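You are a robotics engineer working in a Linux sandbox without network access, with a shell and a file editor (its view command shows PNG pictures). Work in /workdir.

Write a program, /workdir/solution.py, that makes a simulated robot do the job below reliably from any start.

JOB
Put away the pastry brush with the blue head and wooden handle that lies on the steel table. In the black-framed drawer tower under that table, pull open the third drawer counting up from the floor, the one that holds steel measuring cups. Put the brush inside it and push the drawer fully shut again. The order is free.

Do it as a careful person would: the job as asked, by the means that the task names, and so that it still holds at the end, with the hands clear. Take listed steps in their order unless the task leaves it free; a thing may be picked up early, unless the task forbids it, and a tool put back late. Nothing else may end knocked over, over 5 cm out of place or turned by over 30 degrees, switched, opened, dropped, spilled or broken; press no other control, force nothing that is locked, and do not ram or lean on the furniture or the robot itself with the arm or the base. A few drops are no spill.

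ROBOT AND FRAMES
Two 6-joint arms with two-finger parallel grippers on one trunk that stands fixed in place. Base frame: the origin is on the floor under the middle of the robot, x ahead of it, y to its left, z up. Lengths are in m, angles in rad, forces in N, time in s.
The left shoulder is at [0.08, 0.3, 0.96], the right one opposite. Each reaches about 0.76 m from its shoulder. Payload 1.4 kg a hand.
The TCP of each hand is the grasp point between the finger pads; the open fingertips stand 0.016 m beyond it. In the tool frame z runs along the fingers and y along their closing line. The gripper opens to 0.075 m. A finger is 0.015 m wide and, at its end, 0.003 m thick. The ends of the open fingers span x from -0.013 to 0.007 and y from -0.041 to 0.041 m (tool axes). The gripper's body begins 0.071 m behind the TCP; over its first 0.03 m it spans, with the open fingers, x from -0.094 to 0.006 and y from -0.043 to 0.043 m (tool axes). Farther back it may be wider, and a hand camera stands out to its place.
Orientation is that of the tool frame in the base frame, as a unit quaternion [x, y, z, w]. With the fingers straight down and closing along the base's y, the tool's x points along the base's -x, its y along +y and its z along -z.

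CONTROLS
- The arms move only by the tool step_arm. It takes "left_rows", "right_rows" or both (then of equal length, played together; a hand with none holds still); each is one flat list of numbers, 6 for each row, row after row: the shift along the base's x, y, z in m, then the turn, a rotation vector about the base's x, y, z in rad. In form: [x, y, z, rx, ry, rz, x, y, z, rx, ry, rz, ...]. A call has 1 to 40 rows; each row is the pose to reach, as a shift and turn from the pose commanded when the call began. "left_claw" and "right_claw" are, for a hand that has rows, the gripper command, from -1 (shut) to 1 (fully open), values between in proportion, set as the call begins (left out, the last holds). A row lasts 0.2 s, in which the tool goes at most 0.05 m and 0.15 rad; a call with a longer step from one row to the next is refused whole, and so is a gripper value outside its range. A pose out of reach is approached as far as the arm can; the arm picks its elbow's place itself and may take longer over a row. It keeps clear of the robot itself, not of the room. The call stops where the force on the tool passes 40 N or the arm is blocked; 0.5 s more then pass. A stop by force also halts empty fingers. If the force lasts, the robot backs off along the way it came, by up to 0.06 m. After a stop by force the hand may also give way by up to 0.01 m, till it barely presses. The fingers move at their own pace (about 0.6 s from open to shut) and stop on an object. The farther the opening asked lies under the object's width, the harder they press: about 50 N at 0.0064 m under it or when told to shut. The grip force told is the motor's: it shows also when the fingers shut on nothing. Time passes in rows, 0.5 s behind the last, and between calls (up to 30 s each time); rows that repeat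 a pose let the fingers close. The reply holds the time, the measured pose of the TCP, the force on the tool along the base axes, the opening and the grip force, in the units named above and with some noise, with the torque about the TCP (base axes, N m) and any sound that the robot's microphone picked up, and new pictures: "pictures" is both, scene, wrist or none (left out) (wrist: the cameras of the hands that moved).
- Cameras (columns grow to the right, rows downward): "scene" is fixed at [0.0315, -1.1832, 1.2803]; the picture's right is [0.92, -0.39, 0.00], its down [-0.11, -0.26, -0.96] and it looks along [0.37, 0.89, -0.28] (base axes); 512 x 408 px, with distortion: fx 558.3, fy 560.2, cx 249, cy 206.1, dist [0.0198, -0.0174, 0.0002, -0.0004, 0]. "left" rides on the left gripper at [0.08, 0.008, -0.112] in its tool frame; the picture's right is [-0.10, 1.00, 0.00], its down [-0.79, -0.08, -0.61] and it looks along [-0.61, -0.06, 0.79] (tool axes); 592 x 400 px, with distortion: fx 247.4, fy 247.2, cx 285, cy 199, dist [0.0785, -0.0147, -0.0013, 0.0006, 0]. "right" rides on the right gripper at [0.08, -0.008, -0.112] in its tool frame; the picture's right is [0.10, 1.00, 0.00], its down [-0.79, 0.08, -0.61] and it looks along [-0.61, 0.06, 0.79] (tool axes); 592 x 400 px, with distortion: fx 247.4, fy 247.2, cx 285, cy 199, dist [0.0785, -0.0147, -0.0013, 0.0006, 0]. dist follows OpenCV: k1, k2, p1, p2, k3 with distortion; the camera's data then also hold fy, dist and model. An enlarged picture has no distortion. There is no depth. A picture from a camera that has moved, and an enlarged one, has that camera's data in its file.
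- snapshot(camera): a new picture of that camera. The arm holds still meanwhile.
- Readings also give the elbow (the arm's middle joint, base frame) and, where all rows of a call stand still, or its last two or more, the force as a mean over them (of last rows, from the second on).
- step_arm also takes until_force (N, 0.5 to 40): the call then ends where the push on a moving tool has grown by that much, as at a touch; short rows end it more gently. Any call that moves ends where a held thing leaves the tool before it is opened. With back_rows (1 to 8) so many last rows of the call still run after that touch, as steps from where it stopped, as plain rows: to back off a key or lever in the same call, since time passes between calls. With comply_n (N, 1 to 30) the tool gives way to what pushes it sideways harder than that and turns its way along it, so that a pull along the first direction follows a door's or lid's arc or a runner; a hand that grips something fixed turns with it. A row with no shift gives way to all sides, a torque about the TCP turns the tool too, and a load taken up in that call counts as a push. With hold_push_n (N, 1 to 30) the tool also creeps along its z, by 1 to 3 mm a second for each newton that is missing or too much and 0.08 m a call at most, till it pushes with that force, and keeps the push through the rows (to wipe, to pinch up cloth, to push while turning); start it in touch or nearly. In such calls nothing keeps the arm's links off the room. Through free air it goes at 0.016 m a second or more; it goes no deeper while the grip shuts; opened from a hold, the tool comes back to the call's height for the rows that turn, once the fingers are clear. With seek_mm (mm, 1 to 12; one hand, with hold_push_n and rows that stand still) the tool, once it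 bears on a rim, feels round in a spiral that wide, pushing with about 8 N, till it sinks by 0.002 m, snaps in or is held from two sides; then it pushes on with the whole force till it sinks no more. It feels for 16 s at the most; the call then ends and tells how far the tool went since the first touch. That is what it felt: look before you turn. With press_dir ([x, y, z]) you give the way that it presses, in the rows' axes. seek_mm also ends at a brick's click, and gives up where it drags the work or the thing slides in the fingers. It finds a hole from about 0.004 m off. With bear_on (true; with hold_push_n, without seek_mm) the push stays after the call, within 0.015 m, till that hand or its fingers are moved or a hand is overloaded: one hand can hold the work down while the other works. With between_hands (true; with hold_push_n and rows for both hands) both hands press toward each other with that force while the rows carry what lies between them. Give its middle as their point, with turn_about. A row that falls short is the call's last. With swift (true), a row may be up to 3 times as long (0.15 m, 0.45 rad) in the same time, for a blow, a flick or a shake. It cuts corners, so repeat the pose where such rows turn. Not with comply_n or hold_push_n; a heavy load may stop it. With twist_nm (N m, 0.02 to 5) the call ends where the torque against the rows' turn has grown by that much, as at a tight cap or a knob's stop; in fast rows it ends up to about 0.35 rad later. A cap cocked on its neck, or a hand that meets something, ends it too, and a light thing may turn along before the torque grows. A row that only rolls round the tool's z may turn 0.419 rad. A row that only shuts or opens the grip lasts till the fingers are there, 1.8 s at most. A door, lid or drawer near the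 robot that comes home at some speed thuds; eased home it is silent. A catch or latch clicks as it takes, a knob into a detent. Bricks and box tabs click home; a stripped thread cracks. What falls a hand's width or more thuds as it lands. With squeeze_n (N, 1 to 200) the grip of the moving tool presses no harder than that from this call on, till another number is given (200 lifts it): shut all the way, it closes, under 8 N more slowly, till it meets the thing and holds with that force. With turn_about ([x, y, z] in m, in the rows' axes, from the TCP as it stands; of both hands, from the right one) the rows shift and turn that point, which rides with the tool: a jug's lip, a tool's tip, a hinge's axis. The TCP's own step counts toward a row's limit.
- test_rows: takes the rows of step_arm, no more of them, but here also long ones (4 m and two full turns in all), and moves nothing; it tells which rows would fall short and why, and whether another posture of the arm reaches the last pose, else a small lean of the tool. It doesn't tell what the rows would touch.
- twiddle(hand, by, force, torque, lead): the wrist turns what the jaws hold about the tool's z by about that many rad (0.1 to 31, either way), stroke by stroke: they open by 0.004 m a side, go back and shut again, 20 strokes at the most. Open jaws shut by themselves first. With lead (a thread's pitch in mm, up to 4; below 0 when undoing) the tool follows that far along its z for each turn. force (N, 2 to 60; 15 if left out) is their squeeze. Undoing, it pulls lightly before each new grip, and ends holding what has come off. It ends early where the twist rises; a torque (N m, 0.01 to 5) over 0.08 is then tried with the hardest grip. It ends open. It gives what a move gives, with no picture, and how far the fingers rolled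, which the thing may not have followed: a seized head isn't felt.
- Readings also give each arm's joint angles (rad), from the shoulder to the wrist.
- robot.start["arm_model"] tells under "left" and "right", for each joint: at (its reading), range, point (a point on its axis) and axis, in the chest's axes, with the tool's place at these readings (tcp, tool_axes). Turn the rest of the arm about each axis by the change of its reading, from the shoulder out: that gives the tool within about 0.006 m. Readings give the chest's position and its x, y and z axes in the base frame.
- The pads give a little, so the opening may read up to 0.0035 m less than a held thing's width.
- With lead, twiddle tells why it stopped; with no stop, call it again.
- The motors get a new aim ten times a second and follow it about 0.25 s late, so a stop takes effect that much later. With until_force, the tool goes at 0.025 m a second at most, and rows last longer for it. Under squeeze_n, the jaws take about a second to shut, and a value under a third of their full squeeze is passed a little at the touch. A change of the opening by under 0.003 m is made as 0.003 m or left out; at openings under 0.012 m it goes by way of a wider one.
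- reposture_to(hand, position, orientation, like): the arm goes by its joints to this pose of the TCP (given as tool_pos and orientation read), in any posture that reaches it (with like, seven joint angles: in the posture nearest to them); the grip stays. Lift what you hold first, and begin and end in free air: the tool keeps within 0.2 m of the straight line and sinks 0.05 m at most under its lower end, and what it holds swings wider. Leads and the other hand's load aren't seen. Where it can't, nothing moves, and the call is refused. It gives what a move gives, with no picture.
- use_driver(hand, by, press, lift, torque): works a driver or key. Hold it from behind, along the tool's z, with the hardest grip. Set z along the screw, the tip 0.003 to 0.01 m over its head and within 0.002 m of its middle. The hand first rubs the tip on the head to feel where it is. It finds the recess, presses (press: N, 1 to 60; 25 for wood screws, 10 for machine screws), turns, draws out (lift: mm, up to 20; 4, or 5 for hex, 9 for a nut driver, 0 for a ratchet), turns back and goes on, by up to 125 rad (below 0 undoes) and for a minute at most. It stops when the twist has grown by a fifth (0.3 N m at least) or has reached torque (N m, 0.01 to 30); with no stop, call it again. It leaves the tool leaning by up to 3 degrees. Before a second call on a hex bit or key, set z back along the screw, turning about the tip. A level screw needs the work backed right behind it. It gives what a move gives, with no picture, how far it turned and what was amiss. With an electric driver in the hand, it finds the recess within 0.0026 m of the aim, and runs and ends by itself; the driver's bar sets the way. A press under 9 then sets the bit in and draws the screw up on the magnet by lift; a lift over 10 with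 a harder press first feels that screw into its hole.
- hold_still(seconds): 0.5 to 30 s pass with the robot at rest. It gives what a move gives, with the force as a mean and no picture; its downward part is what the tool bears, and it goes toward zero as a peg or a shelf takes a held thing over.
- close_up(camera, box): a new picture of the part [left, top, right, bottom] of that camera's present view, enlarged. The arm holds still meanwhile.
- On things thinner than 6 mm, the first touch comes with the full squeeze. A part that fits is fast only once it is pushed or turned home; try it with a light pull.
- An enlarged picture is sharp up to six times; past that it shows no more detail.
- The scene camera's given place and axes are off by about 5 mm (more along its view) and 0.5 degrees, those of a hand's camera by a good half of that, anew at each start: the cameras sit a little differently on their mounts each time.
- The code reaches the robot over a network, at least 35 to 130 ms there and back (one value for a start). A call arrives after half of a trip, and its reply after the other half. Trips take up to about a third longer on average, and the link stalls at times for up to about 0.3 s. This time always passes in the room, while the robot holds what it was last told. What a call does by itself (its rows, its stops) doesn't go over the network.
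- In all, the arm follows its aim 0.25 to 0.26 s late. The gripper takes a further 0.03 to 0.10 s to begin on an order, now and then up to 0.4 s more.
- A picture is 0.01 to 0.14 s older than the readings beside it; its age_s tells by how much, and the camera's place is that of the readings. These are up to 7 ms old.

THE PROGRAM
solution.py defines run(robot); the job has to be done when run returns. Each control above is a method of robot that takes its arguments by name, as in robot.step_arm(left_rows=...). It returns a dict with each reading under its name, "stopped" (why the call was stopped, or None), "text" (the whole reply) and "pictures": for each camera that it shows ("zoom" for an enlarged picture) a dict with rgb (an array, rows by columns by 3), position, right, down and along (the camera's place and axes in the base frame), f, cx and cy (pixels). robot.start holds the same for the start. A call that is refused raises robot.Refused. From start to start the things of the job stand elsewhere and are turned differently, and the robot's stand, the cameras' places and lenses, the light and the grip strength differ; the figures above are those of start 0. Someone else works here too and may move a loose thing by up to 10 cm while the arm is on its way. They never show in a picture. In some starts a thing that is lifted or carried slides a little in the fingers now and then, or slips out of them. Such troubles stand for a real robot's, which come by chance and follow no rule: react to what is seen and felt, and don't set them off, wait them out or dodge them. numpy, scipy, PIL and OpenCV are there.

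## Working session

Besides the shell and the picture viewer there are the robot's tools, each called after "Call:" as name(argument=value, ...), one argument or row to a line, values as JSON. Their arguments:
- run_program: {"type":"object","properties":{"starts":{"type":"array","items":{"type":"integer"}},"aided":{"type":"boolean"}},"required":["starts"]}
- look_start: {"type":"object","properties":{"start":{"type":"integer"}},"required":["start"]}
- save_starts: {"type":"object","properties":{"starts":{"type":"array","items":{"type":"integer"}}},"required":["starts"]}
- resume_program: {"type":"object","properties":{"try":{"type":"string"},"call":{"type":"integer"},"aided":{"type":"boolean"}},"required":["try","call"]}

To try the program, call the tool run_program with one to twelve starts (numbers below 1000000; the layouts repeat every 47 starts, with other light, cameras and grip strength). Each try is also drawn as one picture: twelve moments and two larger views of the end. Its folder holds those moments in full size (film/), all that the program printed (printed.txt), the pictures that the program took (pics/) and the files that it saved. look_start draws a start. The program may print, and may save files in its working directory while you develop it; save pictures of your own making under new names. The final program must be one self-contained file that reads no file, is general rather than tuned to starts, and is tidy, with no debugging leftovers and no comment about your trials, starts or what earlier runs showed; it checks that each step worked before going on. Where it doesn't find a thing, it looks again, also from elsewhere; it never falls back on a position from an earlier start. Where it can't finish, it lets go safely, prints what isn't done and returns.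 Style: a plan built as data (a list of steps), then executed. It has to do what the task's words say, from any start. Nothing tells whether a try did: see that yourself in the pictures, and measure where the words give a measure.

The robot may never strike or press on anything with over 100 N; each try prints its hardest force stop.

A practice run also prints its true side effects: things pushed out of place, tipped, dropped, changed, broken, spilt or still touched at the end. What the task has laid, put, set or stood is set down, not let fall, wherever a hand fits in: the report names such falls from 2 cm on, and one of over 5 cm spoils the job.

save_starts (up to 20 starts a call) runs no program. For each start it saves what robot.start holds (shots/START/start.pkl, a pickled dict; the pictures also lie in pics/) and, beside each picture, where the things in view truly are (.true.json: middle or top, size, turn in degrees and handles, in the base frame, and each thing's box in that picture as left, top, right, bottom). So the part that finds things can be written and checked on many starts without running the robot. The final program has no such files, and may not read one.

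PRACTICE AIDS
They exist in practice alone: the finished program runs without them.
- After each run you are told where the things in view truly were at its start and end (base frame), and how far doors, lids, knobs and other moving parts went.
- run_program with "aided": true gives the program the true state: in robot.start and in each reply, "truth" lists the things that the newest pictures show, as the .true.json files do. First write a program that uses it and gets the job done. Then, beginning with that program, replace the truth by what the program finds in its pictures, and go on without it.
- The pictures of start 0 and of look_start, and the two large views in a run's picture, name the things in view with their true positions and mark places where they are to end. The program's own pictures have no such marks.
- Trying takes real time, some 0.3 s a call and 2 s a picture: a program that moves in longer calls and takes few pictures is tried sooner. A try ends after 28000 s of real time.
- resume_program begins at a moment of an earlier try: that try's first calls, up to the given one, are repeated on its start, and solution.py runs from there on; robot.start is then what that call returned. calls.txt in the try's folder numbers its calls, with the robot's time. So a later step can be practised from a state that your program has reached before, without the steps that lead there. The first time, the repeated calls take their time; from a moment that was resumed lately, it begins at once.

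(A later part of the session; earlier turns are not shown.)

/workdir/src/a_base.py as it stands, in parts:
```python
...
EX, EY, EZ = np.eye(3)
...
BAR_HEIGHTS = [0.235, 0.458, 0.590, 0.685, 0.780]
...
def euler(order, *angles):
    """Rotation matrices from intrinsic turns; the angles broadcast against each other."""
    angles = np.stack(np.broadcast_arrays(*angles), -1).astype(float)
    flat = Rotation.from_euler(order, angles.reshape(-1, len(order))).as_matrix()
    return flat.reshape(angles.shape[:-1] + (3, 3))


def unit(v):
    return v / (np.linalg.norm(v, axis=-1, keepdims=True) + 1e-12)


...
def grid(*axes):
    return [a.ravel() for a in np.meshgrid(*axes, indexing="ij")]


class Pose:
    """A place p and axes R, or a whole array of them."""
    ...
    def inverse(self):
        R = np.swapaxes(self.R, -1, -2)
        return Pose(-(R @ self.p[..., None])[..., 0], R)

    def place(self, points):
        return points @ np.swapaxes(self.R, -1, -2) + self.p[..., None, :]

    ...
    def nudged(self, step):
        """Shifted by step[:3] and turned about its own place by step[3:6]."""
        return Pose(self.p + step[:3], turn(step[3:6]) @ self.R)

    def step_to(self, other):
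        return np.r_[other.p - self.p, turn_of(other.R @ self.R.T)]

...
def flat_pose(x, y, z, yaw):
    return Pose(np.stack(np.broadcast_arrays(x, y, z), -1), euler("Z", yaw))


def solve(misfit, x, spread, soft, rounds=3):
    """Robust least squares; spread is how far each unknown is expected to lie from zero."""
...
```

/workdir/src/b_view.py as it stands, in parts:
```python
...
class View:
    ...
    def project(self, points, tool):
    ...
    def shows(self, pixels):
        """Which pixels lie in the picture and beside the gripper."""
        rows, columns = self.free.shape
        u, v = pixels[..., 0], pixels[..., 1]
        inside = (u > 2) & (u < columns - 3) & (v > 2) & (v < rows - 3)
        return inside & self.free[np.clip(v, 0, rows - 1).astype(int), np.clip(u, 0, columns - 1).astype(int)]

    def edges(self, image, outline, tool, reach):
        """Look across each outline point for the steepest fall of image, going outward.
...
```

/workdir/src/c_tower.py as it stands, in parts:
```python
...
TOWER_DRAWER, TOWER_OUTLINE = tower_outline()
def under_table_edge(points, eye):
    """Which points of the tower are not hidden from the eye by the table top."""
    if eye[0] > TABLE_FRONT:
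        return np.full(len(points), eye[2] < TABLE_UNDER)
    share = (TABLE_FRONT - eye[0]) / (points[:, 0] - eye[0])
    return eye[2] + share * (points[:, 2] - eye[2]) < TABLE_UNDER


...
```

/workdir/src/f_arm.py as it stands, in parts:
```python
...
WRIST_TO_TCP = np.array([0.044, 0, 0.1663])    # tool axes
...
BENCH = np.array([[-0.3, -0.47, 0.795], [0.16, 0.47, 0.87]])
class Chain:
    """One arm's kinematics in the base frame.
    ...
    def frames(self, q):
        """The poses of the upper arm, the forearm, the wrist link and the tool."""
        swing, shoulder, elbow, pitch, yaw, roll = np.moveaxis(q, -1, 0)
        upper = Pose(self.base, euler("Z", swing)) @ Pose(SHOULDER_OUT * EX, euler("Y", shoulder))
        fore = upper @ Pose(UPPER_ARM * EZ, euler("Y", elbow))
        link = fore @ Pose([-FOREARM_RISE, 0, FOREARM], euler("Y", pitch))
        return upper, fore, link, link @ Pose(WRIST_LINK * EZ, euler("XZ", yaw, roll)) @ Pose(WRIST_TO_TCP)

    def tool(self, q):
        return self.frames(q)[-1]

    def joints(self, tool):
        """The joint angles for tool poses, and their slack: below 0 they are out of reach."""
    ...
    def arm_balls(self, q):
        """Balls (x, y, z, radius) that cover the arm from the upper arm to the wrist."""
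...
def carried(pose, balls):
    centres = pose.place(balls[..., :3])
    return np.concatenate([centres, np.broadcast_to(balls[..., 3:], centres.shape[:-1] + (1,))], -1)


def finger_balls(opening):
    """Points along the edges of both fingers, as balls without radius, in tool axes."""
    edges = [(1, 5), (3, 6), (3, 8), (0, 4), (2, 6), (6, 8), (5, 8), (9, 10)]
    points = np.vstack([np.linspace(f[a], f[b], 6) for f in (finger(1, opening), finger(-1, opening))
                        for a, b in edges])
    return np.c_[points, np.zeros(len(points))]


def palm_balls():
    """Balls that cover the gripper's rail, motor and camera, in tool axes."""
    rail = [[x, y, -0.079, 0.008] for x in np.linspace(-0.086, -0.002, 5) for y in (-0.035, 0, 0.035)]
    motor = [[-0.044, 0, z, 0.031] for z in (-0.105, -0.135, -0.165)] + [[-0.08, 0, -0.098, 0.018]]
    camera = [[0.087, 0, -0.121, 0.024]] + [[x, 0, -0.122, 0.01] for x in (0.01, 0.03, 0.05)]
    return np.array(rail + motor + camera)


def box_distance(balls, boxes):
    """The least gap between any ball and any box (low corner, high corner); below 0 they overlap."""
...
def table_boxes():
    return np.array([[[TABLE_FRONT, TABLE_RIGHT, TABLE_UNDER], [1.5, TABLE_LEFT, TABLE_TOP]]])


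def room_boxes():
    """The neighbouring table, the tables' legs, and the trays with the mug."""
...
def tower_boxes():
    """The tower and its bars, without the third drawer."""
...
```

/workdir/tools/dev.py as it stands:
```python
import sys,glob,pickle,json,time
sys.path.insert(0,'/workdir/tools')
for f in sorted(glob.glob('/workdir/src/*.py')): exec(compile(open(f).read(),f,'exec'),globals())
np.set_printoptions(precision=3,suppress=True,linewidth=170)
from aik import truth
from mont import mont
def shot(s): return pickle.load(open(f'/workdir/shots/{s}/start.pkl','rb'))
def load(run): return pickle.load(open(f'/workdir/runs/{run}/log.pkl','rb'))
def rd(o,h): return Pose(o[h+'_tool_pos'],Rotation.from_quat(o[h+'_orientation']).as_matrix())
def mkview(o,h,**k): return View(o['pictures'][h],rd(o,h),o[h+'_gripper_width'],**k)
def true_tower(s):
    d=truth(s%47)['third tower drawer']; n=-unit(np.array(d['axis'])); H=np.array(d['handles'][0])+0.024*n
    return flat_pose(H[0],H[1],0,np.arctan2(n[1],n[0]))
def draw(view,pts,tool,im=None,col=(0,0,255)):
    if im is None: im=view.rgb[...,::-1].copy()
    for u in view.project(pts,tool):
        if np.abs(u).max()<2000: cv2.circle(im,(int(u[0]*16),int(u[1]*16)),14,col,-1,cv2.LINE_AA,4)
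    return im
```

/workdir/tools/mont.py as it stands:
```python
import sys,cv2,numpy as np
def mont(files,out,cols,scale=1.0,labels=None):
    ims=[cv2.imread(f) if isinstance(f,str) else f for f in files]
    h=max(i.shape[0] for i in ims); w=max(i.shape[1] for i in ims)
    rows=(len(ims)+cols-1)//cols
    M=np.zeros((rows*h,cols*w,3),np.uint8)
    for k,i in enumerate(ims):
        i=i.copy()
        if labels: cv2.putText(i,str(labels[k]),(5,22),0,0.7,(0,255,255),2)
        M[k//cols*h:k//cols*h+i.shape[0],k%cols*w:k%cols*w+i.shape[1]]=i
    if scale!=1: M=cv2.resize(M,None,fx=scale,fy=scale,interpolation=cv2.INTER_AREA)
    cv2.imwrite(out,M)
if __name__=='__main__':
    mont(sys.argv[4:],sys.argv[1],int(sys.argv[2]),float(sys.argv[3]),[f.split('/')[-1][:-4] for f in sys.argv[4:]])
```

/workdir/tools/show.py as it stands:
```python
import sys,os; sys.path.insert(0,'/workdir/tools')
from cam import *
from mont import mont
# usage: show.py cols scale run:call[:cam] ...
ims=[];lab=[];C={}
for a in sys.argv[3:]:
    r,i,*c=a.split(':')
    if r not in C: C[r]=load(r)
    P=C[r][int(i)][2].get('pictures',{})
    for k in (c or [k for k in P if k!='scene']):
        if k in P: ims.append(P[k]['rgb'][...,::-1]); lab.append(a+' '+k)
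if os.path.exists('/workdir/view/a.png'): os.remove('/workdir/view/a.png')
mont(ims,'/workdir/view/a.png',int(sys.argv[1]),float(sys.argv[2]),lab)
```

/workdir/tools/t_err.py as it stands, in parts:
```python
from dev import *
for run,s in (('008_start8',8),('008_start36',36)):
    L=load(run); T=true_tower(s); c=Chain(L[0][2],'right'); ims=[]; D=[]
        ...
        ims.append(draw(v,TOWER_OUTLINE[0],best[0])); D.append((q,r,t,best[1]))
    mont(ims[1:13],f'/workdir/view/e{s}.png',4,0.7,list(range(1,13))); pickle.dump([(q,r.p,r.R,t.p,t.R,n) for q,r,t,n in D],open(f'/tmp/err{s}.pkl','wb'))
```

View /workdir/view/a.png

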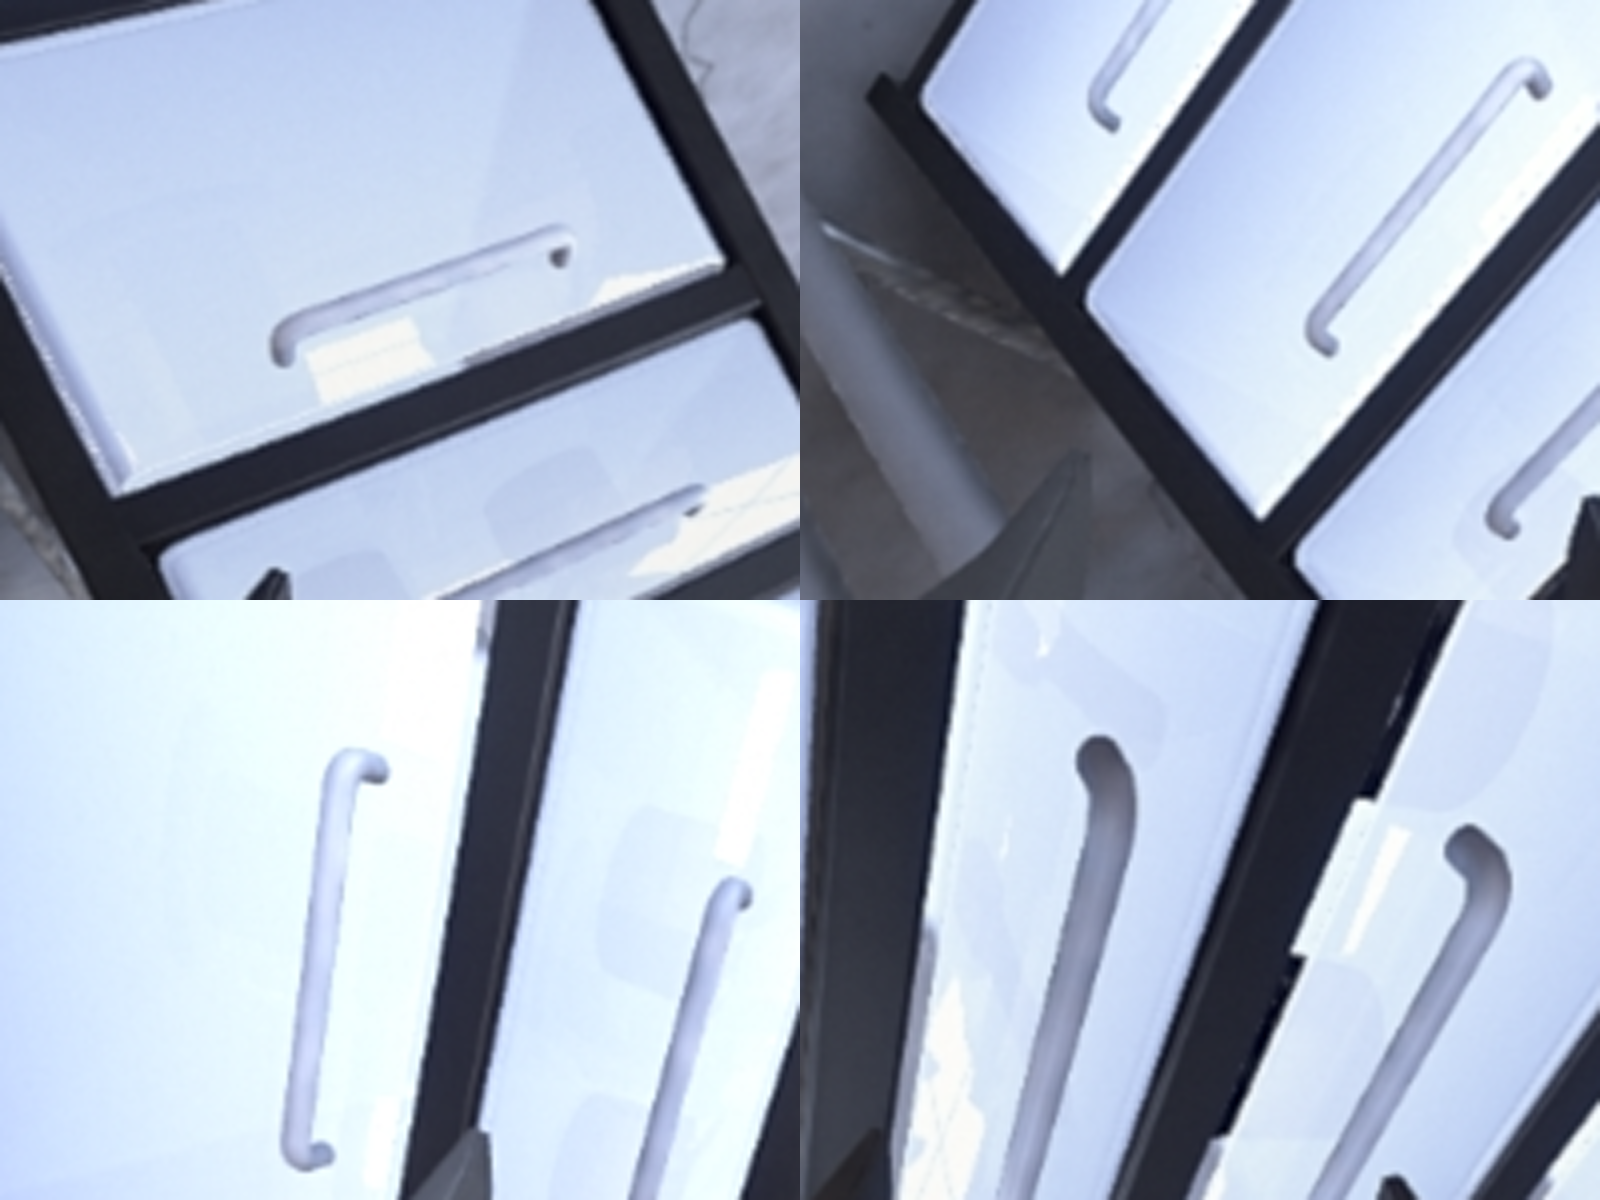

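```bash
cd /workdir; cat > tools/ba2.py <<'E'
from dev import *
from scipy.optimize import least_squares
RUNS=[('008_start8',8),('008_start36',36)]
def torques(c,q):
    up,fo,li,to=c.frames(q)
    M=[(up,[0,0,0.13],1.2),(fo,[-0.05,0,0.12],1.0),(li,[-0.02,0,0.05],0.4),(to,[-0.03,0,-0.11],0.7)]
    P=[(f.place(np.array([p],float))[0],m) for f,p,m in M]
    W=to.p-to.R@WRIST_TO_TCP
    ax=[(up.p,up.R[:,1],0),(fo.p,fo.R[:,1],1),(li.p,li.R[:,1],2),(W,li.R[:,0],3),(W,to.R[:,2],3)]
    return np.r_[0,[sum(np.cross(p-o,[0,0,-9.81*m])@a for p,m in P[k:]) for o,a,k in ax]]
pts0,along,outw=TOWER_OUTLINE
side=np.abs(outw[:,1])>0.5; top=outw[:,2]>0.5; bot=outw[:,2]<-0.5
def outline(g,eye):
    p=pts0.copy(); facing=np.sum((eye-p)*outw,1)>0
    p[:,0]=0
    for m,(o,d) in ((side&facing,g[0:2]),(side&~facing,g[2:4])): p[m]+=o*outw[m]; p[m,0]=d
    p[top,0]=g[4]; p[bot,0]=g[5]
    p[top,2]+=g[6:11][TOWER_DRAWER[top]]; p[bot,2]+=g[11:16][TOWER_DRAWER[bot]]
    ok=~(top&~facing)&~(bot&facing)
    return p,ok
V=[]
for ri,(run,s) in enumerate(RUNS):
    L=load(run); T=true_tower(s); c=Chain(L[0][2],'right'); D=pickle.load(open(f'/tmp/err{s}.pkl','rb')); N=pickle.load(open(f'/workdir/runs/{run}/notes.pkl','rb'))
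    dirs={n[0]:np.sign(n[2][-1]-n[2][-2]) for n in N}
    for i,(n,k,o) in enumerate(L[:19]):
        v=mkview(o,'right'); q=D[i][0]
        V.append(dict(ri=ri,i=i,v=v,q=q,c=c,T=T,tau=torques(c,q),dir=dirs.get(i,np.zeros(6)),t=T.inverse()@Pose(D[i][3],D[i][4]),m0=v.mount))
NG=17; NR=6+6+6+6+6
USE=dict(flex=1,back=1,dirb=1)
def tool_of(w,x):
    r=x[NG+NR*w['ri']:][:NR]
    q=w['q']+r[:6]+r[6:12]*w['tau']*USE['flex']+r[12:18]*np.tanh(w['tau']/0.05)*USE['back']+r[18:24]*w['dir']*USE['dirb']
    return w['T'].inverse()@w['c'].tool(q), w['m0'].nudged(r[24:30])
def measure(x,reach,first):
    for w in V:
        v=w['v']
        if first: t=w['t']
        else: t,v.mount=tool_of(w,x)
        eye=(t@v.mount).p; p,ok=outline(x[:16],eye); w['eye']=eye
        f,nm,h=v.edges(v.grey,(p,along,outw),t,reach)
        use=ok&under_table_edge(p,eye)&v.shows(f)&v.shows(v.project(p,t))&(h>0.2*np.percentile(v.grey,97))
        w['f'],w['n'],w['use']=f,nm,use
def res(x,per=False):
    R=[]
    for w in V:
        v=w['v']; t,v.mount=tool_of(w,x); p,_=outline(x[:16],w['eye']); u=w['use']
        R.append(np.sum((v.project(p[u],t)-w['f'][u])*w['n'][u],1)+x[16])
    if per: return R
    pr=np.r_[[0.02]*16,1,np.tile(np.r_[[0.1]*6,[0.01]*6,[0.01]*12,[0.003]*3,[0.006]*3],len(RUNS))]
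    return np.r_[np.concatenate(R),x/pr*0.7]
for name,u in (('offsets only',(0,0,0)),('flex',(1,0,0)),('all',(1,1,1))):
    USE.update(zip(('flex','back','dirb'),u))
    x=np.zeros(NG+NR*len(RUNS))
    for w in V: w['v'].mount=w['m0']
    for k,reach in enumerate((6,6,4,3)):
        measure(x,reach,k==0)
        x=least_squares(res,x,loss='soft_l1',f_scale=0.7,x_scale=0.01,max_nfev=12).x
    R=res(x,True); print(name,'med',np.median(np.abs(np.concatenate(R))),'rms',np.sqrt(np.mean(np.concatenate(R)**2)))
    print(' per view',np.round([np.sqrt(np.mean(r**2)) for r in R],1))
    print(' geo mm',np.round(x[:16]*1000,1),'px',x[16])
    for ri in range(len(RUNS)):
        r=x[NG+NR*ri:][:NR]; print(' off',np.degrees(r[:6]),'flex',np.degrees(r[6:12]),'\n   back',np.degrees(r[12:18]),'dir',np.degrees(r[18:24]),'mount',r[24:27]*1000,np.degrees(r[27:]))
print(np.array([w['tau'] for w in V[:19]]))
E
cd tools; time python ba2.py
```

```text
offsets only med 0.5613731033571059 rms 0.8977643752489296
 per view [0.5 1.1 0.6 0.6 0.8 0.5 0.5 0.7 0.7 1.  0.6 0.6 1.1 0.6 0.9 0.8 1.  0.7 1.2 1.2 1.4 1.1 0.7 0.5 0.5 0.8 0.8 1.1 1.6 0.8 1.1 1.  1.  0.6 1.  0.9 0.9 1.2]
 geo mm [  7.6 -14.1   1.5  -6.9 -10.9 -11.5  -0.5  -2.   -0.   -1.   -1.2  -3.1  -1.2  -1.7  -2.4  -2. ] px 0.37455105065253663
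 off [-0.191  0.473  1.364 -1.76  -0.687  2.623] flex [-0.  0.  0. -0.  0. -0.] 
   back [ 0. -0. -0.  0. -0. -0.] dir [-0. -0. -0.  0.  0.  0.] mount [ 5.767  0.931 -8.705] [ 0.177 -0.252 -0.278]
 off [ 0.437  0.322 -0.284  1.391  1.884 -7.095] flex [-0.  0. -0. -0. -0. -0.] 
   back [ 0. -0.  0.  0. -0. -0.] dir [ 0. -0.  0. -0. -0.  0.] mount [ 3.098  6.443 -0.78 ] [ 0.311 -0.541 -0.045]
flex med 0.3773436361213226 rms 0.7949895289591621
 per view [0.5 0.9 0.5 0.5 0.6 0.4 0.5 0.6 0.5 1.1 0.4 0.5 1.1 0.4 0.8 0.7 0.9 0.6 0.9 1.2 1.5 0.9 0.8 0.4 0.5 0.5 0.8 0.7 0.6 0.7 0.9 1.1 1.4 0.5 1.2 0.6 0.9 0.7]
 geo mm [ 5.9 -6.7  1.  -4.7 -8.4 -8.9  0.7 -0.6  1.2  0.2 -0.2 -1.6  0.3 -0.3 -0.9 -0.8] px 0.4035109418010932
 off [-0.174 -1.499  2.2   -1.596 -0.6    2.495] flex [ 0.     0.121 -0.099  0.35   0.939 -1.759] 
   back [-0. -0. -0. -0.  0. -0.] dir [ 0. -0. -0. -0.  0.  0.] mount [ 3.202  1.692 -5.049] [ 0.217  0.008 -0.141]
 off [ 0.446 -0.933 -0.073  1.477  1.926 -7.148] flex [ 0.     0.023  0.07   1.329 -0.252  2.318] 
   back [ 0.  0. -0.  0. -0.  0.] dir [ 0.  0. -0. -0. -0.  0.] mount [0.519 5.715 2.537] [ 0.324 -0.332 -0.018]
all med 0.3377247179929276 rms 0.6378284047011841
 per view [0.5 0.4 0.5 0.3 0.5 0.4 0.6 0.7 0.4 0.7 0.5 0.4 0.5 0.3 0.6 0.4 0.7 0.5 0.6 0.9 1.3 0.7 0.4 0.4 0.4 0.4 0.7 0.6 0.5 0.6 0.7 1.1 1.  0.5 0.7 0.7 0.8 0.8]
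 geo mm [ 5.5  1.4  1.2 -2.5 -5.2 -6.   1.4  0.4  2.5  1.9  1.8 -0.5  0.9  0.6  0.4  0.8] px 0.34259966472152614
 off [-0.278 -1.258  1.454 -1.259 -0.585  2.354] flex [ 0.     0.107 -0.059  0.207  0.424  1.16 ] 
   back [-0.    -0.012  0.014  0.171  0.084 -0.096] dir [-0.11   0.006  0.006  0.033  0.009  0.048] mount [ 3.015  1.239 -6.745] [ 0.186  0.111 -0.14 ]
 off [ 0.339 -0.273 -0.848  1.797  1.872 -7.265] flex [-0.    -0.038  0.098  1.188 -2.358 -1.227] 
   back [ 0.    -0.003  0.023  0.129  0.321  0.119] dir [-0.107  0.003 -0.048  0.068 -0.016 -0.031] mount [0.845 4.444 0.541] [ 0.266 -0.311 -0.068]
[[ 0.     6.988  3.861 -0.016  0.002 -0.001]
 [ 0.     6.719  2.348  0.39   0.035 -0.014]
 [ 0.     6.857  2.034  0.627 -0.03  -0.   ]
 [ 0.     7.43   1.408  0.638  0.031 -0.028]
 [ 0.     6.854  0.594  0.863  0.065 -0.048]
 [ 0.     6.432  0.911  0.761  0.036 -0.011]
 [ 0.     5.891  2.494  0.437  0.103 -0.016]
 [ 0.     5.939  2.942  0.503  0.262 -0.076]
 [ 0.     6.367  2.789  0.525  0.13  -0.045]
 [ 0.     7.249  2.754  0.177  0.058 -0.008]
 [ 0.     7.536  2.167  0.713  0.027 -0.055]
 [ 0.     9.777  3.123  0.664 -0.14  -0.055]
 [ 0.     8.62   1.661  1.048 -0.041 -0.091]
 [ 0.     8.123  1.155  0.998 -0.035 -0.075]
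 [ 0.     7.279  0.321  0.7    0.213 -0.074]
 [ 0.     9.966  2.997  0.721  0.165 -0.07 ]
 [ 0.     9.651  2.753  0.911 -0.113  0.09 ]
 [ 0.     8.048  1.135  0.646 -0.249  0.087]
 [ 0.     7.948  2.386  0.704 -0.194  0.066]]
real	2m16.338s
user	2m30.485s
sys	0m0.601s
```

```bash
cd /workdir; cat > tools/ba3.py <<'E'
from dev import *
from scipy.optimize import least_squares
from scipy.sparse import lil_matrix
RUNS=[('008_start8',8),('008_start36',36)]
pts0,along0,outw0=TOWER_OUTLINE
side=np.abs(outw0[:,1])>0.5; top=outw0[:,2]>0.5; bot=outw0[:,2]<-0.5
ys=np.linspace(-0.055,0.055,12)
def outline(g,eye):
    p=pts0.copy(); facing=np.sum((eye-p)*outw0,1)>0
    p[:,0]=0
    for m,(o,d) in ((side&facing,g[0:2]),(side&~facing,g[2:4])): p[m]+=o*outw0[m]; p[m,0]=d
    p[top,0]=g[4]; p[bot,0]=g[5]
    p[top,2]+=g[6:11][TOWER_DRAWER[top]]; p[bot,2]+=g[11:16][TOWER_DRAWER[bot]]
    ok=~(top&~facing)&~(bot&facing)
    P,A,O=[p],[along0],[outw0]
    for z in BAR_HEIGHTS:
        c=np.array([-0.024,0,z]); n=unit(np.cross(EY,c-eye))
        for s in(1,-1): P.append(c+s*n*g[17]+ys[:,None]*EY); A.append(np.tile(EY,(12,1))); O.append(np.tile(-s*n,(12,1)))
    return np.vstack(P),np.vstack(A),np.vstack(O),np.r_[ok,np.ones(120,bool)]
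V=[]
for ri,(run,s) in enumerate(RUNS):
    L=load(run); T=true_tower(s); D=pickle.load(open(f'/tmp/err{s}.pkl','rb'))
    for i,(n,k,o) in enumerate(L[:19]):
        V.append(dict(v=mkview(o,'right'),t=T.inverse()@Pose(D[i][3],D[i][4]),r=T.inverse()@rd(o,'right')))
NG=18
def measure(x,reach):
    for k,w in enumerate(V):
        v=w['v']; t=w['t'].nudged(x[NG+6*k:][:6]); eye=(t@v.mount).p; p,a,o,ok=outline(x,eye); w['eye']=eye
        f,nm,h=v.edges(v.grey,(p,a,o),t,reach); lim=np.r_[np.full(len(pts0),0.2),np.full(120,0.05)]*np.percentile(v.grey,97)
        w['f'],w['n'],w['use']=f,nm,ok&under_table_edge(p,eye)&v.shows(f)&v.shows(v.project(p,t))&(h>lim)
def res(x,per=False):
    R=[]
    for k,w in enumerate(V):
        v=w['v']; t=w['t'].nudged(x[NG+6*k:][:6]); p=outline(x,w['eye'])[0]; u=w['use']
        R.append(np.sum((v.project(p[u],t)-w['f'][u])*w['n'][u],1)+x[16]*(np.arange(len(p))<len(pts0))[u])
    return R if per else np.concatenate(R)
x=np.zeros(NG+6*len(V)); x[17]=0.005
for reach in (6,5,3,2.5):
    measure(x,reach); n=[w['use'].sum() for w in V]; S=lil_matrix((sum(n),len(x))); S[:,:NG]=1; a=0
    for k,m in enumerate(n): S[a:a+m,NG+6*k:NG+6*k+6]=1; a+=m
    for it in range(4):
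        r=res(x); J=np.zeros((len(r),len(x)))
        for j in range(NG): e=np.zeros(len(x)); e[j]=1e-5; J[:,j]=(res(x+e)-r)/1e-5
        for j in range(6):
            e=np.zeros(len(x)); e[NG+j::6]=1e-5; d=(res(x+e)-r)/1e-5; a=0
            for k,m in enumerate(n): J[a:a+m,NG+6*k+j]=d[a:a+m]; a+=m
        W=1/(0.5**2+r**2); x-=np.linalg.solve(J.T@(J*W[:,None])+np.eye(len(x)),J.T@(W*r))
    print('med',np.median(np.abs(res(x))),' geo mm',np.round(x[:16]*1000,1),'px',x[16],'bar r',x[17])
for k,w in enumerate(V):
    e=w['r'].step_to(w['t'].nudged(x[NG+6*k:][:6])); print(k,np.round(e[:3]*1000,1),np.round(np.degrees(e[3:]),1))
E
cd tools; time python ba3.py
```

```text
med 0.19420133180896915  geo mm [ 5.2 -8.8 -0.2 -0.5 -0.8 -1.6  2.8  1.3  2.4  2.3  1.7  2.   2.2  1.6  1.1  1.1] px 0.3822441539092546 bar r 0.005107610176755834
med 0.1669021290756495  geo mm [ 4.7 -6.2 -0.  -0.6 -0.2 -1.6  2.3  1.1  3.6  2.3  1.8  1.9  2.   1.4  0.9  1.1] px 0.2912905377897952 bar r 0.005120206791443691
med 0.21862079346152402  geo mm [ 4.6 -5.3  0.  -0.6 -0.  -1.6  2.2  1.   3.7  2.3  1.9  1.8  2.   1.4  0.9  1.1] px 0.2615097231440649 bar r 0.005126138122563983
med 0.23586400433186838  geo mm [ 4.5 -4.4  0.1 -0.5 -0.  -1.6  2.2  1.1  3.8  2.4  1.9  1.8  2.   1.4  0.9  1.1] px 0.2362076704606678 bar r 0.0051270359902102275
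0 [-2.2 10.6  5.3] [ 0.3 -0.3 -3.2]
1 [-5.2  4.1  6.5] [ 1.2  0.2 -2.7]
2 [-6.6  1.5  5.2] [ 1.5  0.7 -2.2]
3 [-6.9  2.4  6.4] [ 1.3  0.8 -2.1]
4 [-7.9 10.3  7.9] [ 1.2  1.4 -2.3]
5 [-8.1  4.3  6.5] [ 1.5  0.9 -1.9]
6 [-7.8  3.5  6.9] [ 0.9  0.9 -2.5]
7 [-4.9  2.8  7.8] [ 1.5  1.1 -1.3]
8 [-2.7 -1.   7.1] [ 1.   0.8 -2.1]
9 [-1.   3.7  5.2] [ 1.  -0.  -2.4]
10 [-3.6 -2.   6.3] [ 1.7  0.7 -1.7]
11 [-4.2 -4.8  2.4] [ 2.   0.6 -0.9]
12 [-6.  -3.5  5.2] [2.1 0.8 0.3]
13 [-5.3 -5.6  5.2] [ 2.   1.2 -0.3]
14 [-5.3 -0.1  9.3] [ 1.1  1.3 -1.4]
15 [-6.1 -1.4  6.2] [ 1.1  1.4 -1.4]
16 [-4.2 -7.2 -1.6] [ 2.1  0.1 -0.3]
17 [-4.2 -4.4  0.3] [ 2.2 -0.2 -1.1]
18 [-6.5 -1.8  1.9] [ 2.   0.  -1.5]
19 [0.8 6.3 5.2] [-1.9  0.8  7. ]
20 [12.9  1.4  4.7] [-4.7 -0.7  6.6]
21 [ 4.7 -0.   2.3] [-6.5 -1.6  4.9]
22 [4.8 0.1 1.9] [-6.5 -1.3  4.9]
23 [ 4.9  0.3 -0.3] [-6.3 -1.7  4.7]
24 [ 4.9  0.1 -1.4] [-6.2 -2.2  4.5]
25 [ 4.4  1.4 -0.1] [-5.6 -1.7  5.1]
26 [ 4.3  0.8 -4. ] [-6.4 -2.   4.4]
27 [ 7.8  0.8 -5.9] [-5.1 -3.9  3.6]
28 [ 8.   7.1 -3.7] [-4.6 -4.3  1.7]
29 [5.2 0.8 1.2] [-6.2 -1.8  3.8]
30 [5.7 4.3 3.5] [-7.5  0.3  4.1]
31 [5.4 1.6 0.9] [-9.1 -0.2  0.9]
32 [ 5.2 -3.3  4. ] [-3.1 -0.2  7. ]
33 [2.8 4.7 1.6] [-4.1 -2.   5.2]
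34 [ 0.6 10.  -4.7] [-4.7 -2.6  3.5]
35 [2.9 0.5 2.6] [-3.8  0.4  6.8]
36 [ 4.4 -2.7  1.2] [-4.6 -0.1  6.7]
37 [ 3.3 -3.3 -3.8] [-6.9 -1.6  4.7]
real	0m15.959s
user	0m17.704s
sys	0m0.252s
```

```bash
cd /workdir; python - <<'E'
import pickle
for r in ('004_start0','005_start0','005_start3','005_start9'):
    L=pickle.load(open(f'/workdir/runs/{r}/log.pkl','rb'))
    print(r,[(i,[k for k in o.get('pictures',{}) if k!='scene']) for i,(n,k,o) in enumerate(L) if o.get('pictures')])
E
```

```text
004_start0 [(0, ['right', 'left']), (1, ['left']), (2, ['zoom']), (3, ['zoom']), (4, ['left']), (5, ['left']), (6, ['zoom']), (7, ['left']), (8, ['zoom'])]
005_start0 [(0, ['right', 'left']), (1, ['left']), (2, ['left']), (3, ['left']), (4, ['left']), (5, ['left']), (6, ['left']), (7, ['left']), (8, ['left']), (11, ['left']), (12, ['left'])]
005_start3 [(0, ['right', 'left']), (1, ['right']), (2, ['right']), (3, ['right']), (4, ['right']), (5, ['right']), (6, ['right']), (7, ['right']), (8, ['right']), (11, ['right']), (12, ['right'])]
005_start9 [(0, ['right', 'left']), (1, ['left']), (2, ['left']), (3, ['left']), (4, ['left']), (5, ['left']), (6, ['left']), (7, ['left']), (8, ['left']), (11, ['left']), (12, ['left'])]
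```

```bash
cd /workdir; python tools/show.py 3 0.95 005_start9:2 005_start9:4 005_start9:8 005_start9:11 005_start9:12 005_start3:12 005_start0:11 005_start0:12 005_start3:8
```

```text
(no output)
```

View /workdir/view/a.png

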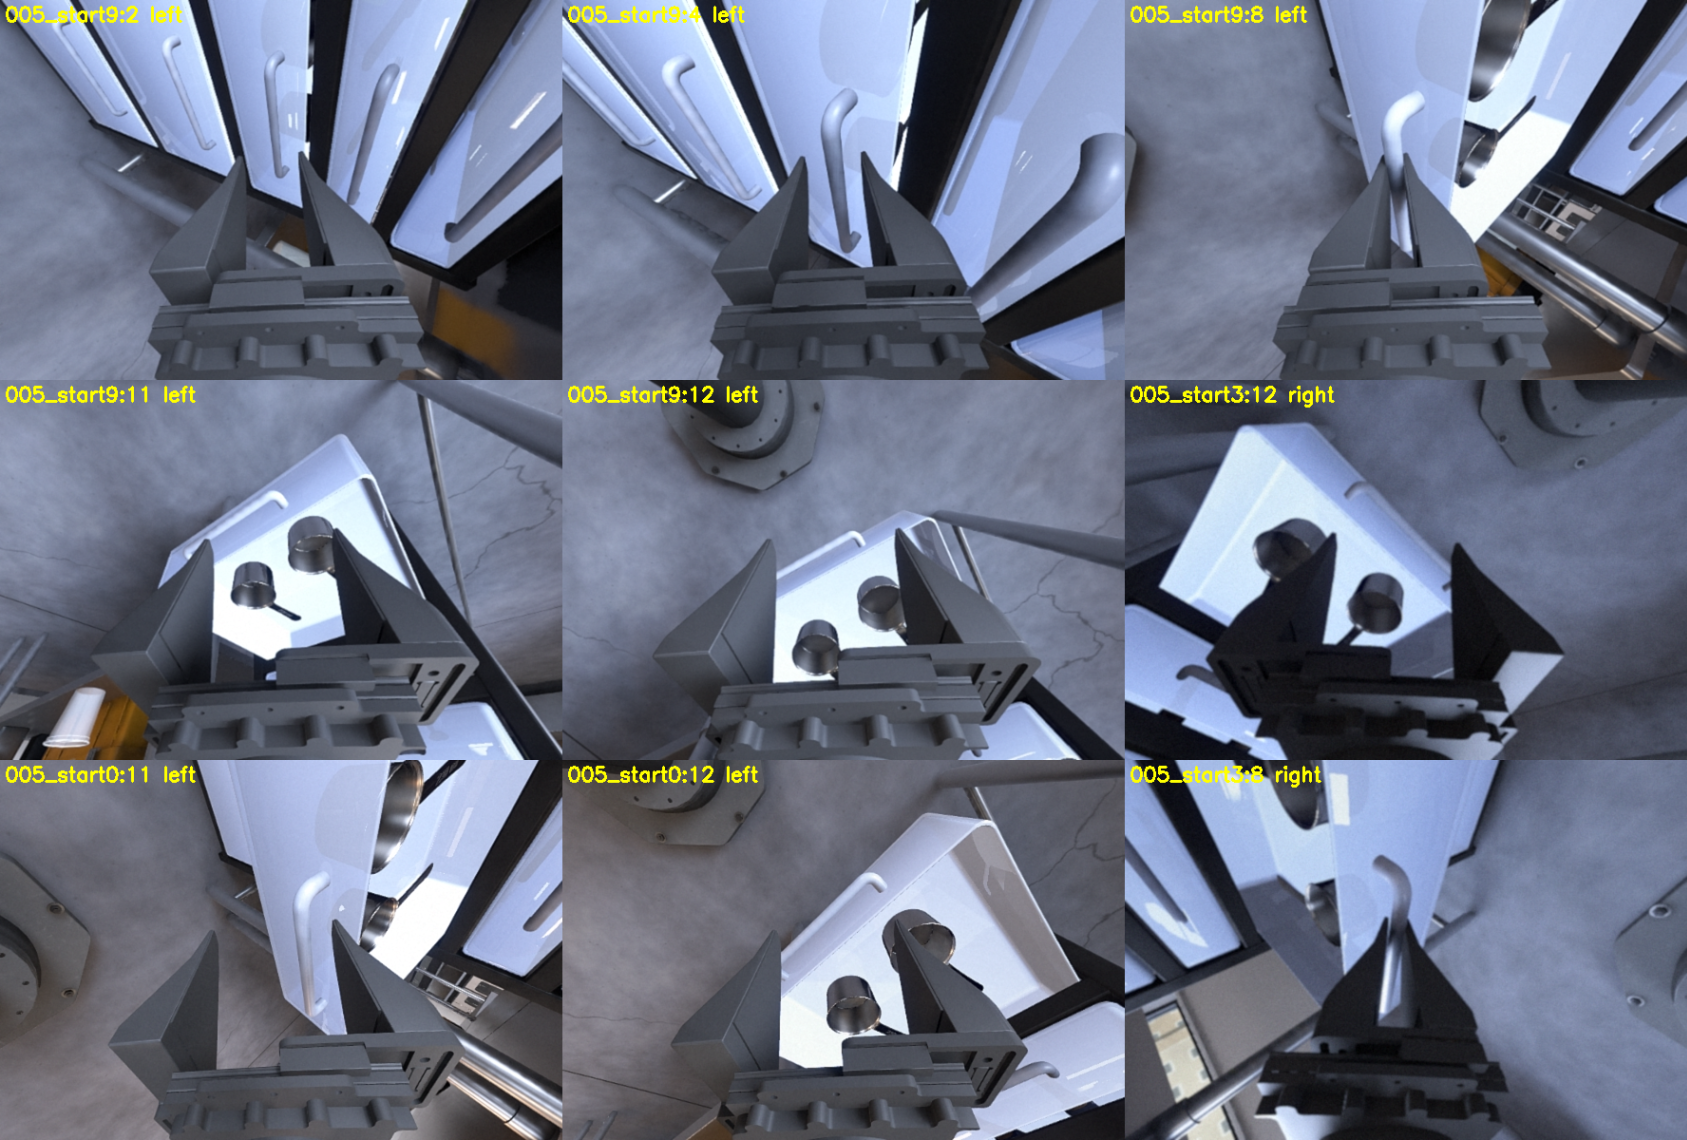

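```bash
cd /workdir; cat > tools/t_place.py <<'E'
from dev import *
BR=np.array([[x,0,0.0055,r] for x,r in zip(np.linspace(-0.095,0.085,13),[.008,.008,.008,.008,.008,.009,.011,.013,.016,.018,.018,.018,.018])])
CUPS=np.array([[0.104,0.054],[0.124,-0.0775]])
def cupgap(b,slide):
    g=np.inf
    for c in CUPS-[slide,0]:
        r=np.linalg.norm(b[...,:2]-c,axis=-1)-0.039; h=b[...,2]-0.57
        g=np.minimum(g,(np.where(np.maximum(r,h)>0,np.hypot(np.maximum(r,0),np.maximum(h,0)),np.maximum(r,h))-b[...,3]).min(-1))
    return g
def walls(slide):
    i=0.147
    return np.array([[[-slide,-0.153,0.5],[0.006-slide,0.153,0.615]],[[-slide,-0.153,0.5],[0.4,-i,0.615]],[[-slide,i,0.5],[0.4,0.153,0.615]]])
def grasp(g,al,be,flip):
    R=euler('XYZ',be,np.pi-al,flip)   # al>0: tool z leans toward +x of brush
    tip=Pose(np.zeros(3),R).place(np.array([[0.007,0,0.016],[-0.008,0,0.016]]))
    low=tip[...,2].min(-1); mid=tip.mean(-2)
    return Pose(np.stack([g-mid[...,0],-mid[...,1],0.001-low],-1),R)
HB=np.vstack([finger_balls(0.026),palm_balls()])
TW=[(0.623,0.086,0),(0.673,0.086,0),(0.723,0.086,0),(0.673,0.036,0),(0.623,0.136,0),(0.623,-0.014,0),(0.623,-0.114,0),(0.673,-0.064,0),(0.784,-0.238,-np.pi/4)]
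st=shot(0)
slide=float(sys.argv[1])
for fam in ('front','corridor'):
    if fam=='front': u,v,yaw=grid(np.arange(0.025,0.06,0.006),[-0.025,0,0.025],np.radians([-90,-84,-78,-96,90,96,102,84]))
    else: u,v,yaw=grid(np.arange(0.12,0.22,0.02),np.arange(-0.02,0.01,0.005),np.radians([4,9,184,189]))
    B=flat_pose(u-slide,v,0.518,yaw); bb=carried(B,BR); bg=np.minimum(cupgap(bb,slide),box_distance(bb,walls(slide))); k=np.argsort(-bg)[:24]; B=B[k]; bg=bg[k]; uvy=np.c_[u,v,np.degrees(yaw)][k]
    print(fam,'brush gap',bg[[0,-1]])
    i,g,al,be,fl=grid(np.arange(24),[-0.07,-0.045,-0.02,0.005],np.radians(np.arange(-40,41,10)),np.radians([-20,-10,0,10,20]),[0,np.pi])
    G=grasp(g,al,be,fl); tool=B[i]@G; hb=carried(tool,HB)
    hg=np.minimum(cupgap(hb,slide),box_distance(hb,np.vstack([walls(slide),tower_boxes()])))
    hg=np.minimum(hg,(hb[...,2]-hb[...,3]-0.518)[...,HB[:,2]<-0.03].min(-1)); hg=np.minimum(hg,bg[i]); ok=hg>0.002
    for tw in TW:
        T=flat_pose(tw[0],tw[1],0,tw[2])
        for hand in ('right','left'):
            c=Chain(st,hand); q,sl=c.joints(T@tool[ok]); ab=c.arm_balls(q); lb=ab.copy(); lb[...,:3]=T.inverse().place(ab[...,:3])
            ag=np.minimum(box_distance(lb,np.vstack([table_boxes(),room_boxes(),tower_boxes(),walls(slide)])),box_distance(ab,[BENCH])-0.005)
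            m=np.minimum.reduce([hg[ok],ag-0.012,sl*0.15]); o=np.argsort(-m)[:1]
            m0=np.where(be[ok]==0,m,-1); o=np.r_[o,np.argmax(m0)]
            print(tw[:2],hand[0],' | '.join('m%5.1f h%4.1f a%4.1f s%.2f uvy%s g%.3f al%3.0f be%3.0f f%d'%(1000*m[j],1000*hg[ok][j],1000*ag[j],sl[j],uvy[i[ok][j]],g[ok][j],np.degrees(al[ok][j]),np.degrees(be[ok][j]),fl[ok][j]>0) for j in o if m[j]>0))
E
cd tools; python t_place.py 0.26
```

```text
front brush gap [0.018 0.009]
(0.623, 0.086) r m  7.6 h 7.6 a24.7 s0.43 uvy[ 0.043 -0.025 96.   ] g-0.070 al 20 be 10 f0 | m  5.0 h 5.0 a58.5 s0.57 uvy[ 0.043  0.    96.   ] g-0.070 al 40 be  0 f0
(0.623, 0.086) l m  8.5 h 8.5 a30.9 s0.59 uvy[  0.043  -0.025 -90.   ] g0.005 al 30 be-10 f0
(0.673, 0.086) r m  5.0 h 5.0 a49.0 s0.46 uvy[ 0.043  0.    96.   ] g-0.070 al 40 be  0 f0 | m  5.0 h 5.0 a49.0 s0.46 uvy[ 0.043  0.    96.   ] g-0.070 al 40 be  0 f0
(0.673, 0.086) l m  8.5 h 8.5 a39.0 s0.46 uvy[  0.043  -0.025 -90.   ] g0.005 al 30 be-10 f0
(0.723, 0.086) r m  3.5 h 3.5 a16.9 s0.04 uvy[ 0.043 -0.025 96.   ] g-0.045 al 40 be  0 f0 | m  3.5 h 3.5 a16.9 s0.04 uvy[ 0.043 -0.025 96.   ] g-0.045 al 40 be  0 f0
(0.723, 0.086) l m  6.5 h 6.5 a28.9 s0.11 uvy[ 0.043  0.025 96.   ] g-0.070 al-40 be 10 f1
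(0.673, 0.036) r m  7.6 h 7.6 a28.3 s0.14 uvy[ 0.043 -0.025 96.   ] g-0.070 al 20 be 10 f0 | m  5.0 h 5.0 a54.1 s0.51 uvy[ 0.043  0.    96.   ] g-0.070 al 40 be  0 f0
(0.673, 0.036) l m  8.5 h 8.5 a37.9 s0.29 uvy[  0.043  -0.025 -90.   ] g0.005 al 30 be-10 f0
(0.623, 0.136) r m  5.0 h 5.0 a51.2 s0.51 uvy[ 0.043  0.    96.   ] g-0.070 al 40 be  0 f0 | m  5.0 h 5.0 a51.2 s0.51 uvy[ 0.043  0.    96.   ] g-0.070 al 40 be  0 f0
(0.623, 0.136) l m  8.5 h 8.5 a23.4 s0.63 uvy[  0.043  -0.025 -90.   ] g0.005 al 30 be-10 f0
(0.623, -0.014) r m  5.1 h 5.1 a29.0 s0.49 uvy[ 0.037 -0.025 90.   ] g-0.070 al  0 be 10 f0 | m  5.0 h 5.0 a42.9 s0.64 uvy[ 0.043  0.    96.   ] g-0.070 al 40 be  0 f0
(0.623, -0.014) l m  8.5 h 8.5 a43.8 s0.46 uvy[  0.043  -0.025 -90.   ] g0.005 al 30 be-10 f0
(0.623, -0.114) r m  5.1 h 5.1 a17.2 s0.60 uvy[ 0.037 -0.025 90.   ] g-0.070 al  0 be 10 f0 | m  5.0 h 5.0 a26.9 s0.47 uvy[ 0.043  0.    96.   ] g-0.070 al 40 be  0 f0
(0.623, -0.114) l 
(0.673, -0.064) r m  6.4 h 6.4 a28.5 s0.13 uvy[  0.043  -0.025 -90.   ] g0.005 al  0 be-10 f0 | m  5.0 h 5.0 a43.0 s0.57 uvy[ 0.043  0.    96.   ] g-0.070 al 40 be  0 f0
(0.673, -0.064) l 
(0.784, -0.238) r m  5.0 h 5.0 a56.5 s0.45 uvy[ 0.043  0.    96.   ] g-0.070 al 40 be  0 f0 | m  5.0 h 5.0 a56.5 s0.45 uvy[ 0.043  0.    96.   ] g-0.070 al 40 be  0 f0
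(0.784, -0.238) l 
corridor brush gap [0.019 0.012]
(0.623, 0.086) r m  8.1 h 8.1 a49.4 s0.52 uvy[ 0.14  -0.005  4.   ] g-0.070 al 30 be 10 f0 | m  6.8 h 6.8 a43.1 s0.47 uvy[ 0.14  -0.015  4.   ] g-0.070 al 30 be  0 f0
(0.623, 0.086) l m 12.2 h12.2 a25.9 s0.45 uvy[0.2 0.  9. ] g0.005 al 40 be  0 f0 | m 12.2 h12.2 a25.9 s0.45 uvy[0.2 0.  9. ] g0.005 al 40 be  0 f0
(0.673, 0.086) r m  8.1 h 8.1 a33.6 s0.39 uvy[ 0.14  -0.005  4.   ] g-0.070 al 30 be 10 f0 | m  6.8 h 6.8 a20.9 s0.17 uvy[ 0.14  -0.015  4.   ] g-0.070 al 30 be  0 f0
(0.673, 0.086) l m 11.9 h11.9 a28.3 s0.18 uvy[0.2 0.  4. ] g0.005 al 40 be  0 f0 | m 11.9 h11.9 a28.3 s0.18 uvy[0.2 0.  4. ] g0.005 al 40 be  0 f0
(0.723, 0.086) r m  2.9 h 2.9 a16.5 s0.13 uvy[ 0.14  -0.005  4.   ] g-0.070 al 30 be 20 f0
(0.723, 0.086) l m  8.1 h 8.1 a41.8 s0.41 uvy[ 0.14  -0.005  4.   ] g-0.070 al 30 be 10 f0 | m  6.8 h 6.8 a52.5 s0.48 uvy[ 0.14  -0.015  4.   ] g-0.070 al 30 be  0 f0
(0.673, 0.036) r m  8.1 h 8.1 a51.4 s0.51 uvy[ 0.14  -0.005  4.   ] g-0.070 al 30 be 10 f0 | m  6.8 h 6.8 a46.0 s0.48 uvy[ 0.14  -0.015  4.   ] g-0.070 al 30 be  0 f0
(0.673, 0.036) l m  8.1 h 8.1 a42.1 s0.45 uvy[ 0.14  -0.005  4.   ] g-0.070 al 30 be 10 f0 | m  6.8 h 6.8 a53.3 s0.52 uvy[ 0.14  -0.015  4.   ] g-0.070 al 30 be  0 f0
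(0.623, 0.136) r m  8.1 h 8.1 a29.8 s0.36 uvy[ 0.14  -0.005  4.   ] g-0.070 al 30 be 10 f0 | m  3.2 h 5.8 a15.2 s0.15 uvy[ 0.14 -0.01  9.  ] g-0.070 al 30 be  0 f0
(0.623, 0.136) l m 11.9 h11.9 a24.7 s0.52 uvy[0.2 0.  4. ] g0.005 al 40 be  0 f0 | m 11.9 h11.9 a24.7 s0.52 uvy[0.2 0.  4. ] g0.005 al 40 be  0 f0
(0.623, -0.014) r m 12.2 h12.2 a34.4 s0.37 uvy[0.2 0.  9. ] g0.005 al 40 be  0 f0 | m 12.2 h12.2 a34.4 s0.37 uvy[0.2 0.  9. ] g0.005 al 40 be  0 f0
(0.623, -0.014) l m 10.4 h10.4 a23.5 s0.23 uvy[ 0.2  -0.01  4.  ] g0.005 al 40 be-10 f0 | m  6.8 h 6.8 a50.9 s0.53 uvy[ 0.14  -0.015  4.   ] g-0.070 al 30 be  0 f0
(0.623, -0.114) r m 12.2 h12.2 a26.4 s0.51 uvy[0.2 0.  9. ] g0.005 al 40 be  0 f0 | m 12.2 h12.2 a26.4 s0.51 uvy[0.2 0.  9. ] g0.005 al 40 be  0 f0
(0.623, -0.114) l m  3.2 h 3.2 a17.6 s0.20 uvy[ 0.14  -0.015  4.   ] g-0.070 al 30 be-10 f0
(0.673, -0.064) r m 12.2 h12.2 a26.8 s0.17 uvy[0.2 0.  9. ] g0.005 al 40 be  0 f0 | m 12.2 h12.2 a26.8 s0.17 uvy[0.2 0.  9. ] g0.005 al 40 be  0 f0
(0.673, -0.064) l m  3.6 h 3.6 a23.0 s0.22 uvy[ 0.14 -0.01  9.  ] g-0.070 al 30 be-10 f0
(0.784, -0.238) r 
(0.784, -0.238) l 
```

```bash
cd /workdir; cat > tools/t_hand.py <<'E'
from dev import *
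L=load('006_start5'); ims=[]; last=None
for i,(n,k,o) in enumerate(L[:8]):
    if n=='step_arm': last=o
    if n=='close_up':
        p=o['pictures']['zoom']; t=rd(last,'right'); im=cv2.resize(p['rgb'][...,::-1],None,fx=1.5,fy=1.5); im2=im.copy()
        b=carried(t,np.vstack([finger_balls(last['right_gripper_width']),palm_balls()]))
        A=np.c_[p['right'],p['down'],p['along']]; q=(b[:,:3]-p['position'])@A
        for c,r in zip(q,b[:,3]): cv2.circle(im2,(int(1.5*(p['cx']+p['f']*c[0]/c[2])),int(1.5*(p['cy']+p['f']*c[1]/c[2]))),max(1,int(1.5*p['f']*r/c[2])),(0,0,255),1)
        if i!=3: ims+=[im2]
        if i==2: ims.append(im)
mont(ims,'/workdir/view/a.png',2,0.85)
E
cd tools; python t_hand.py
```

```text
(no output)
```

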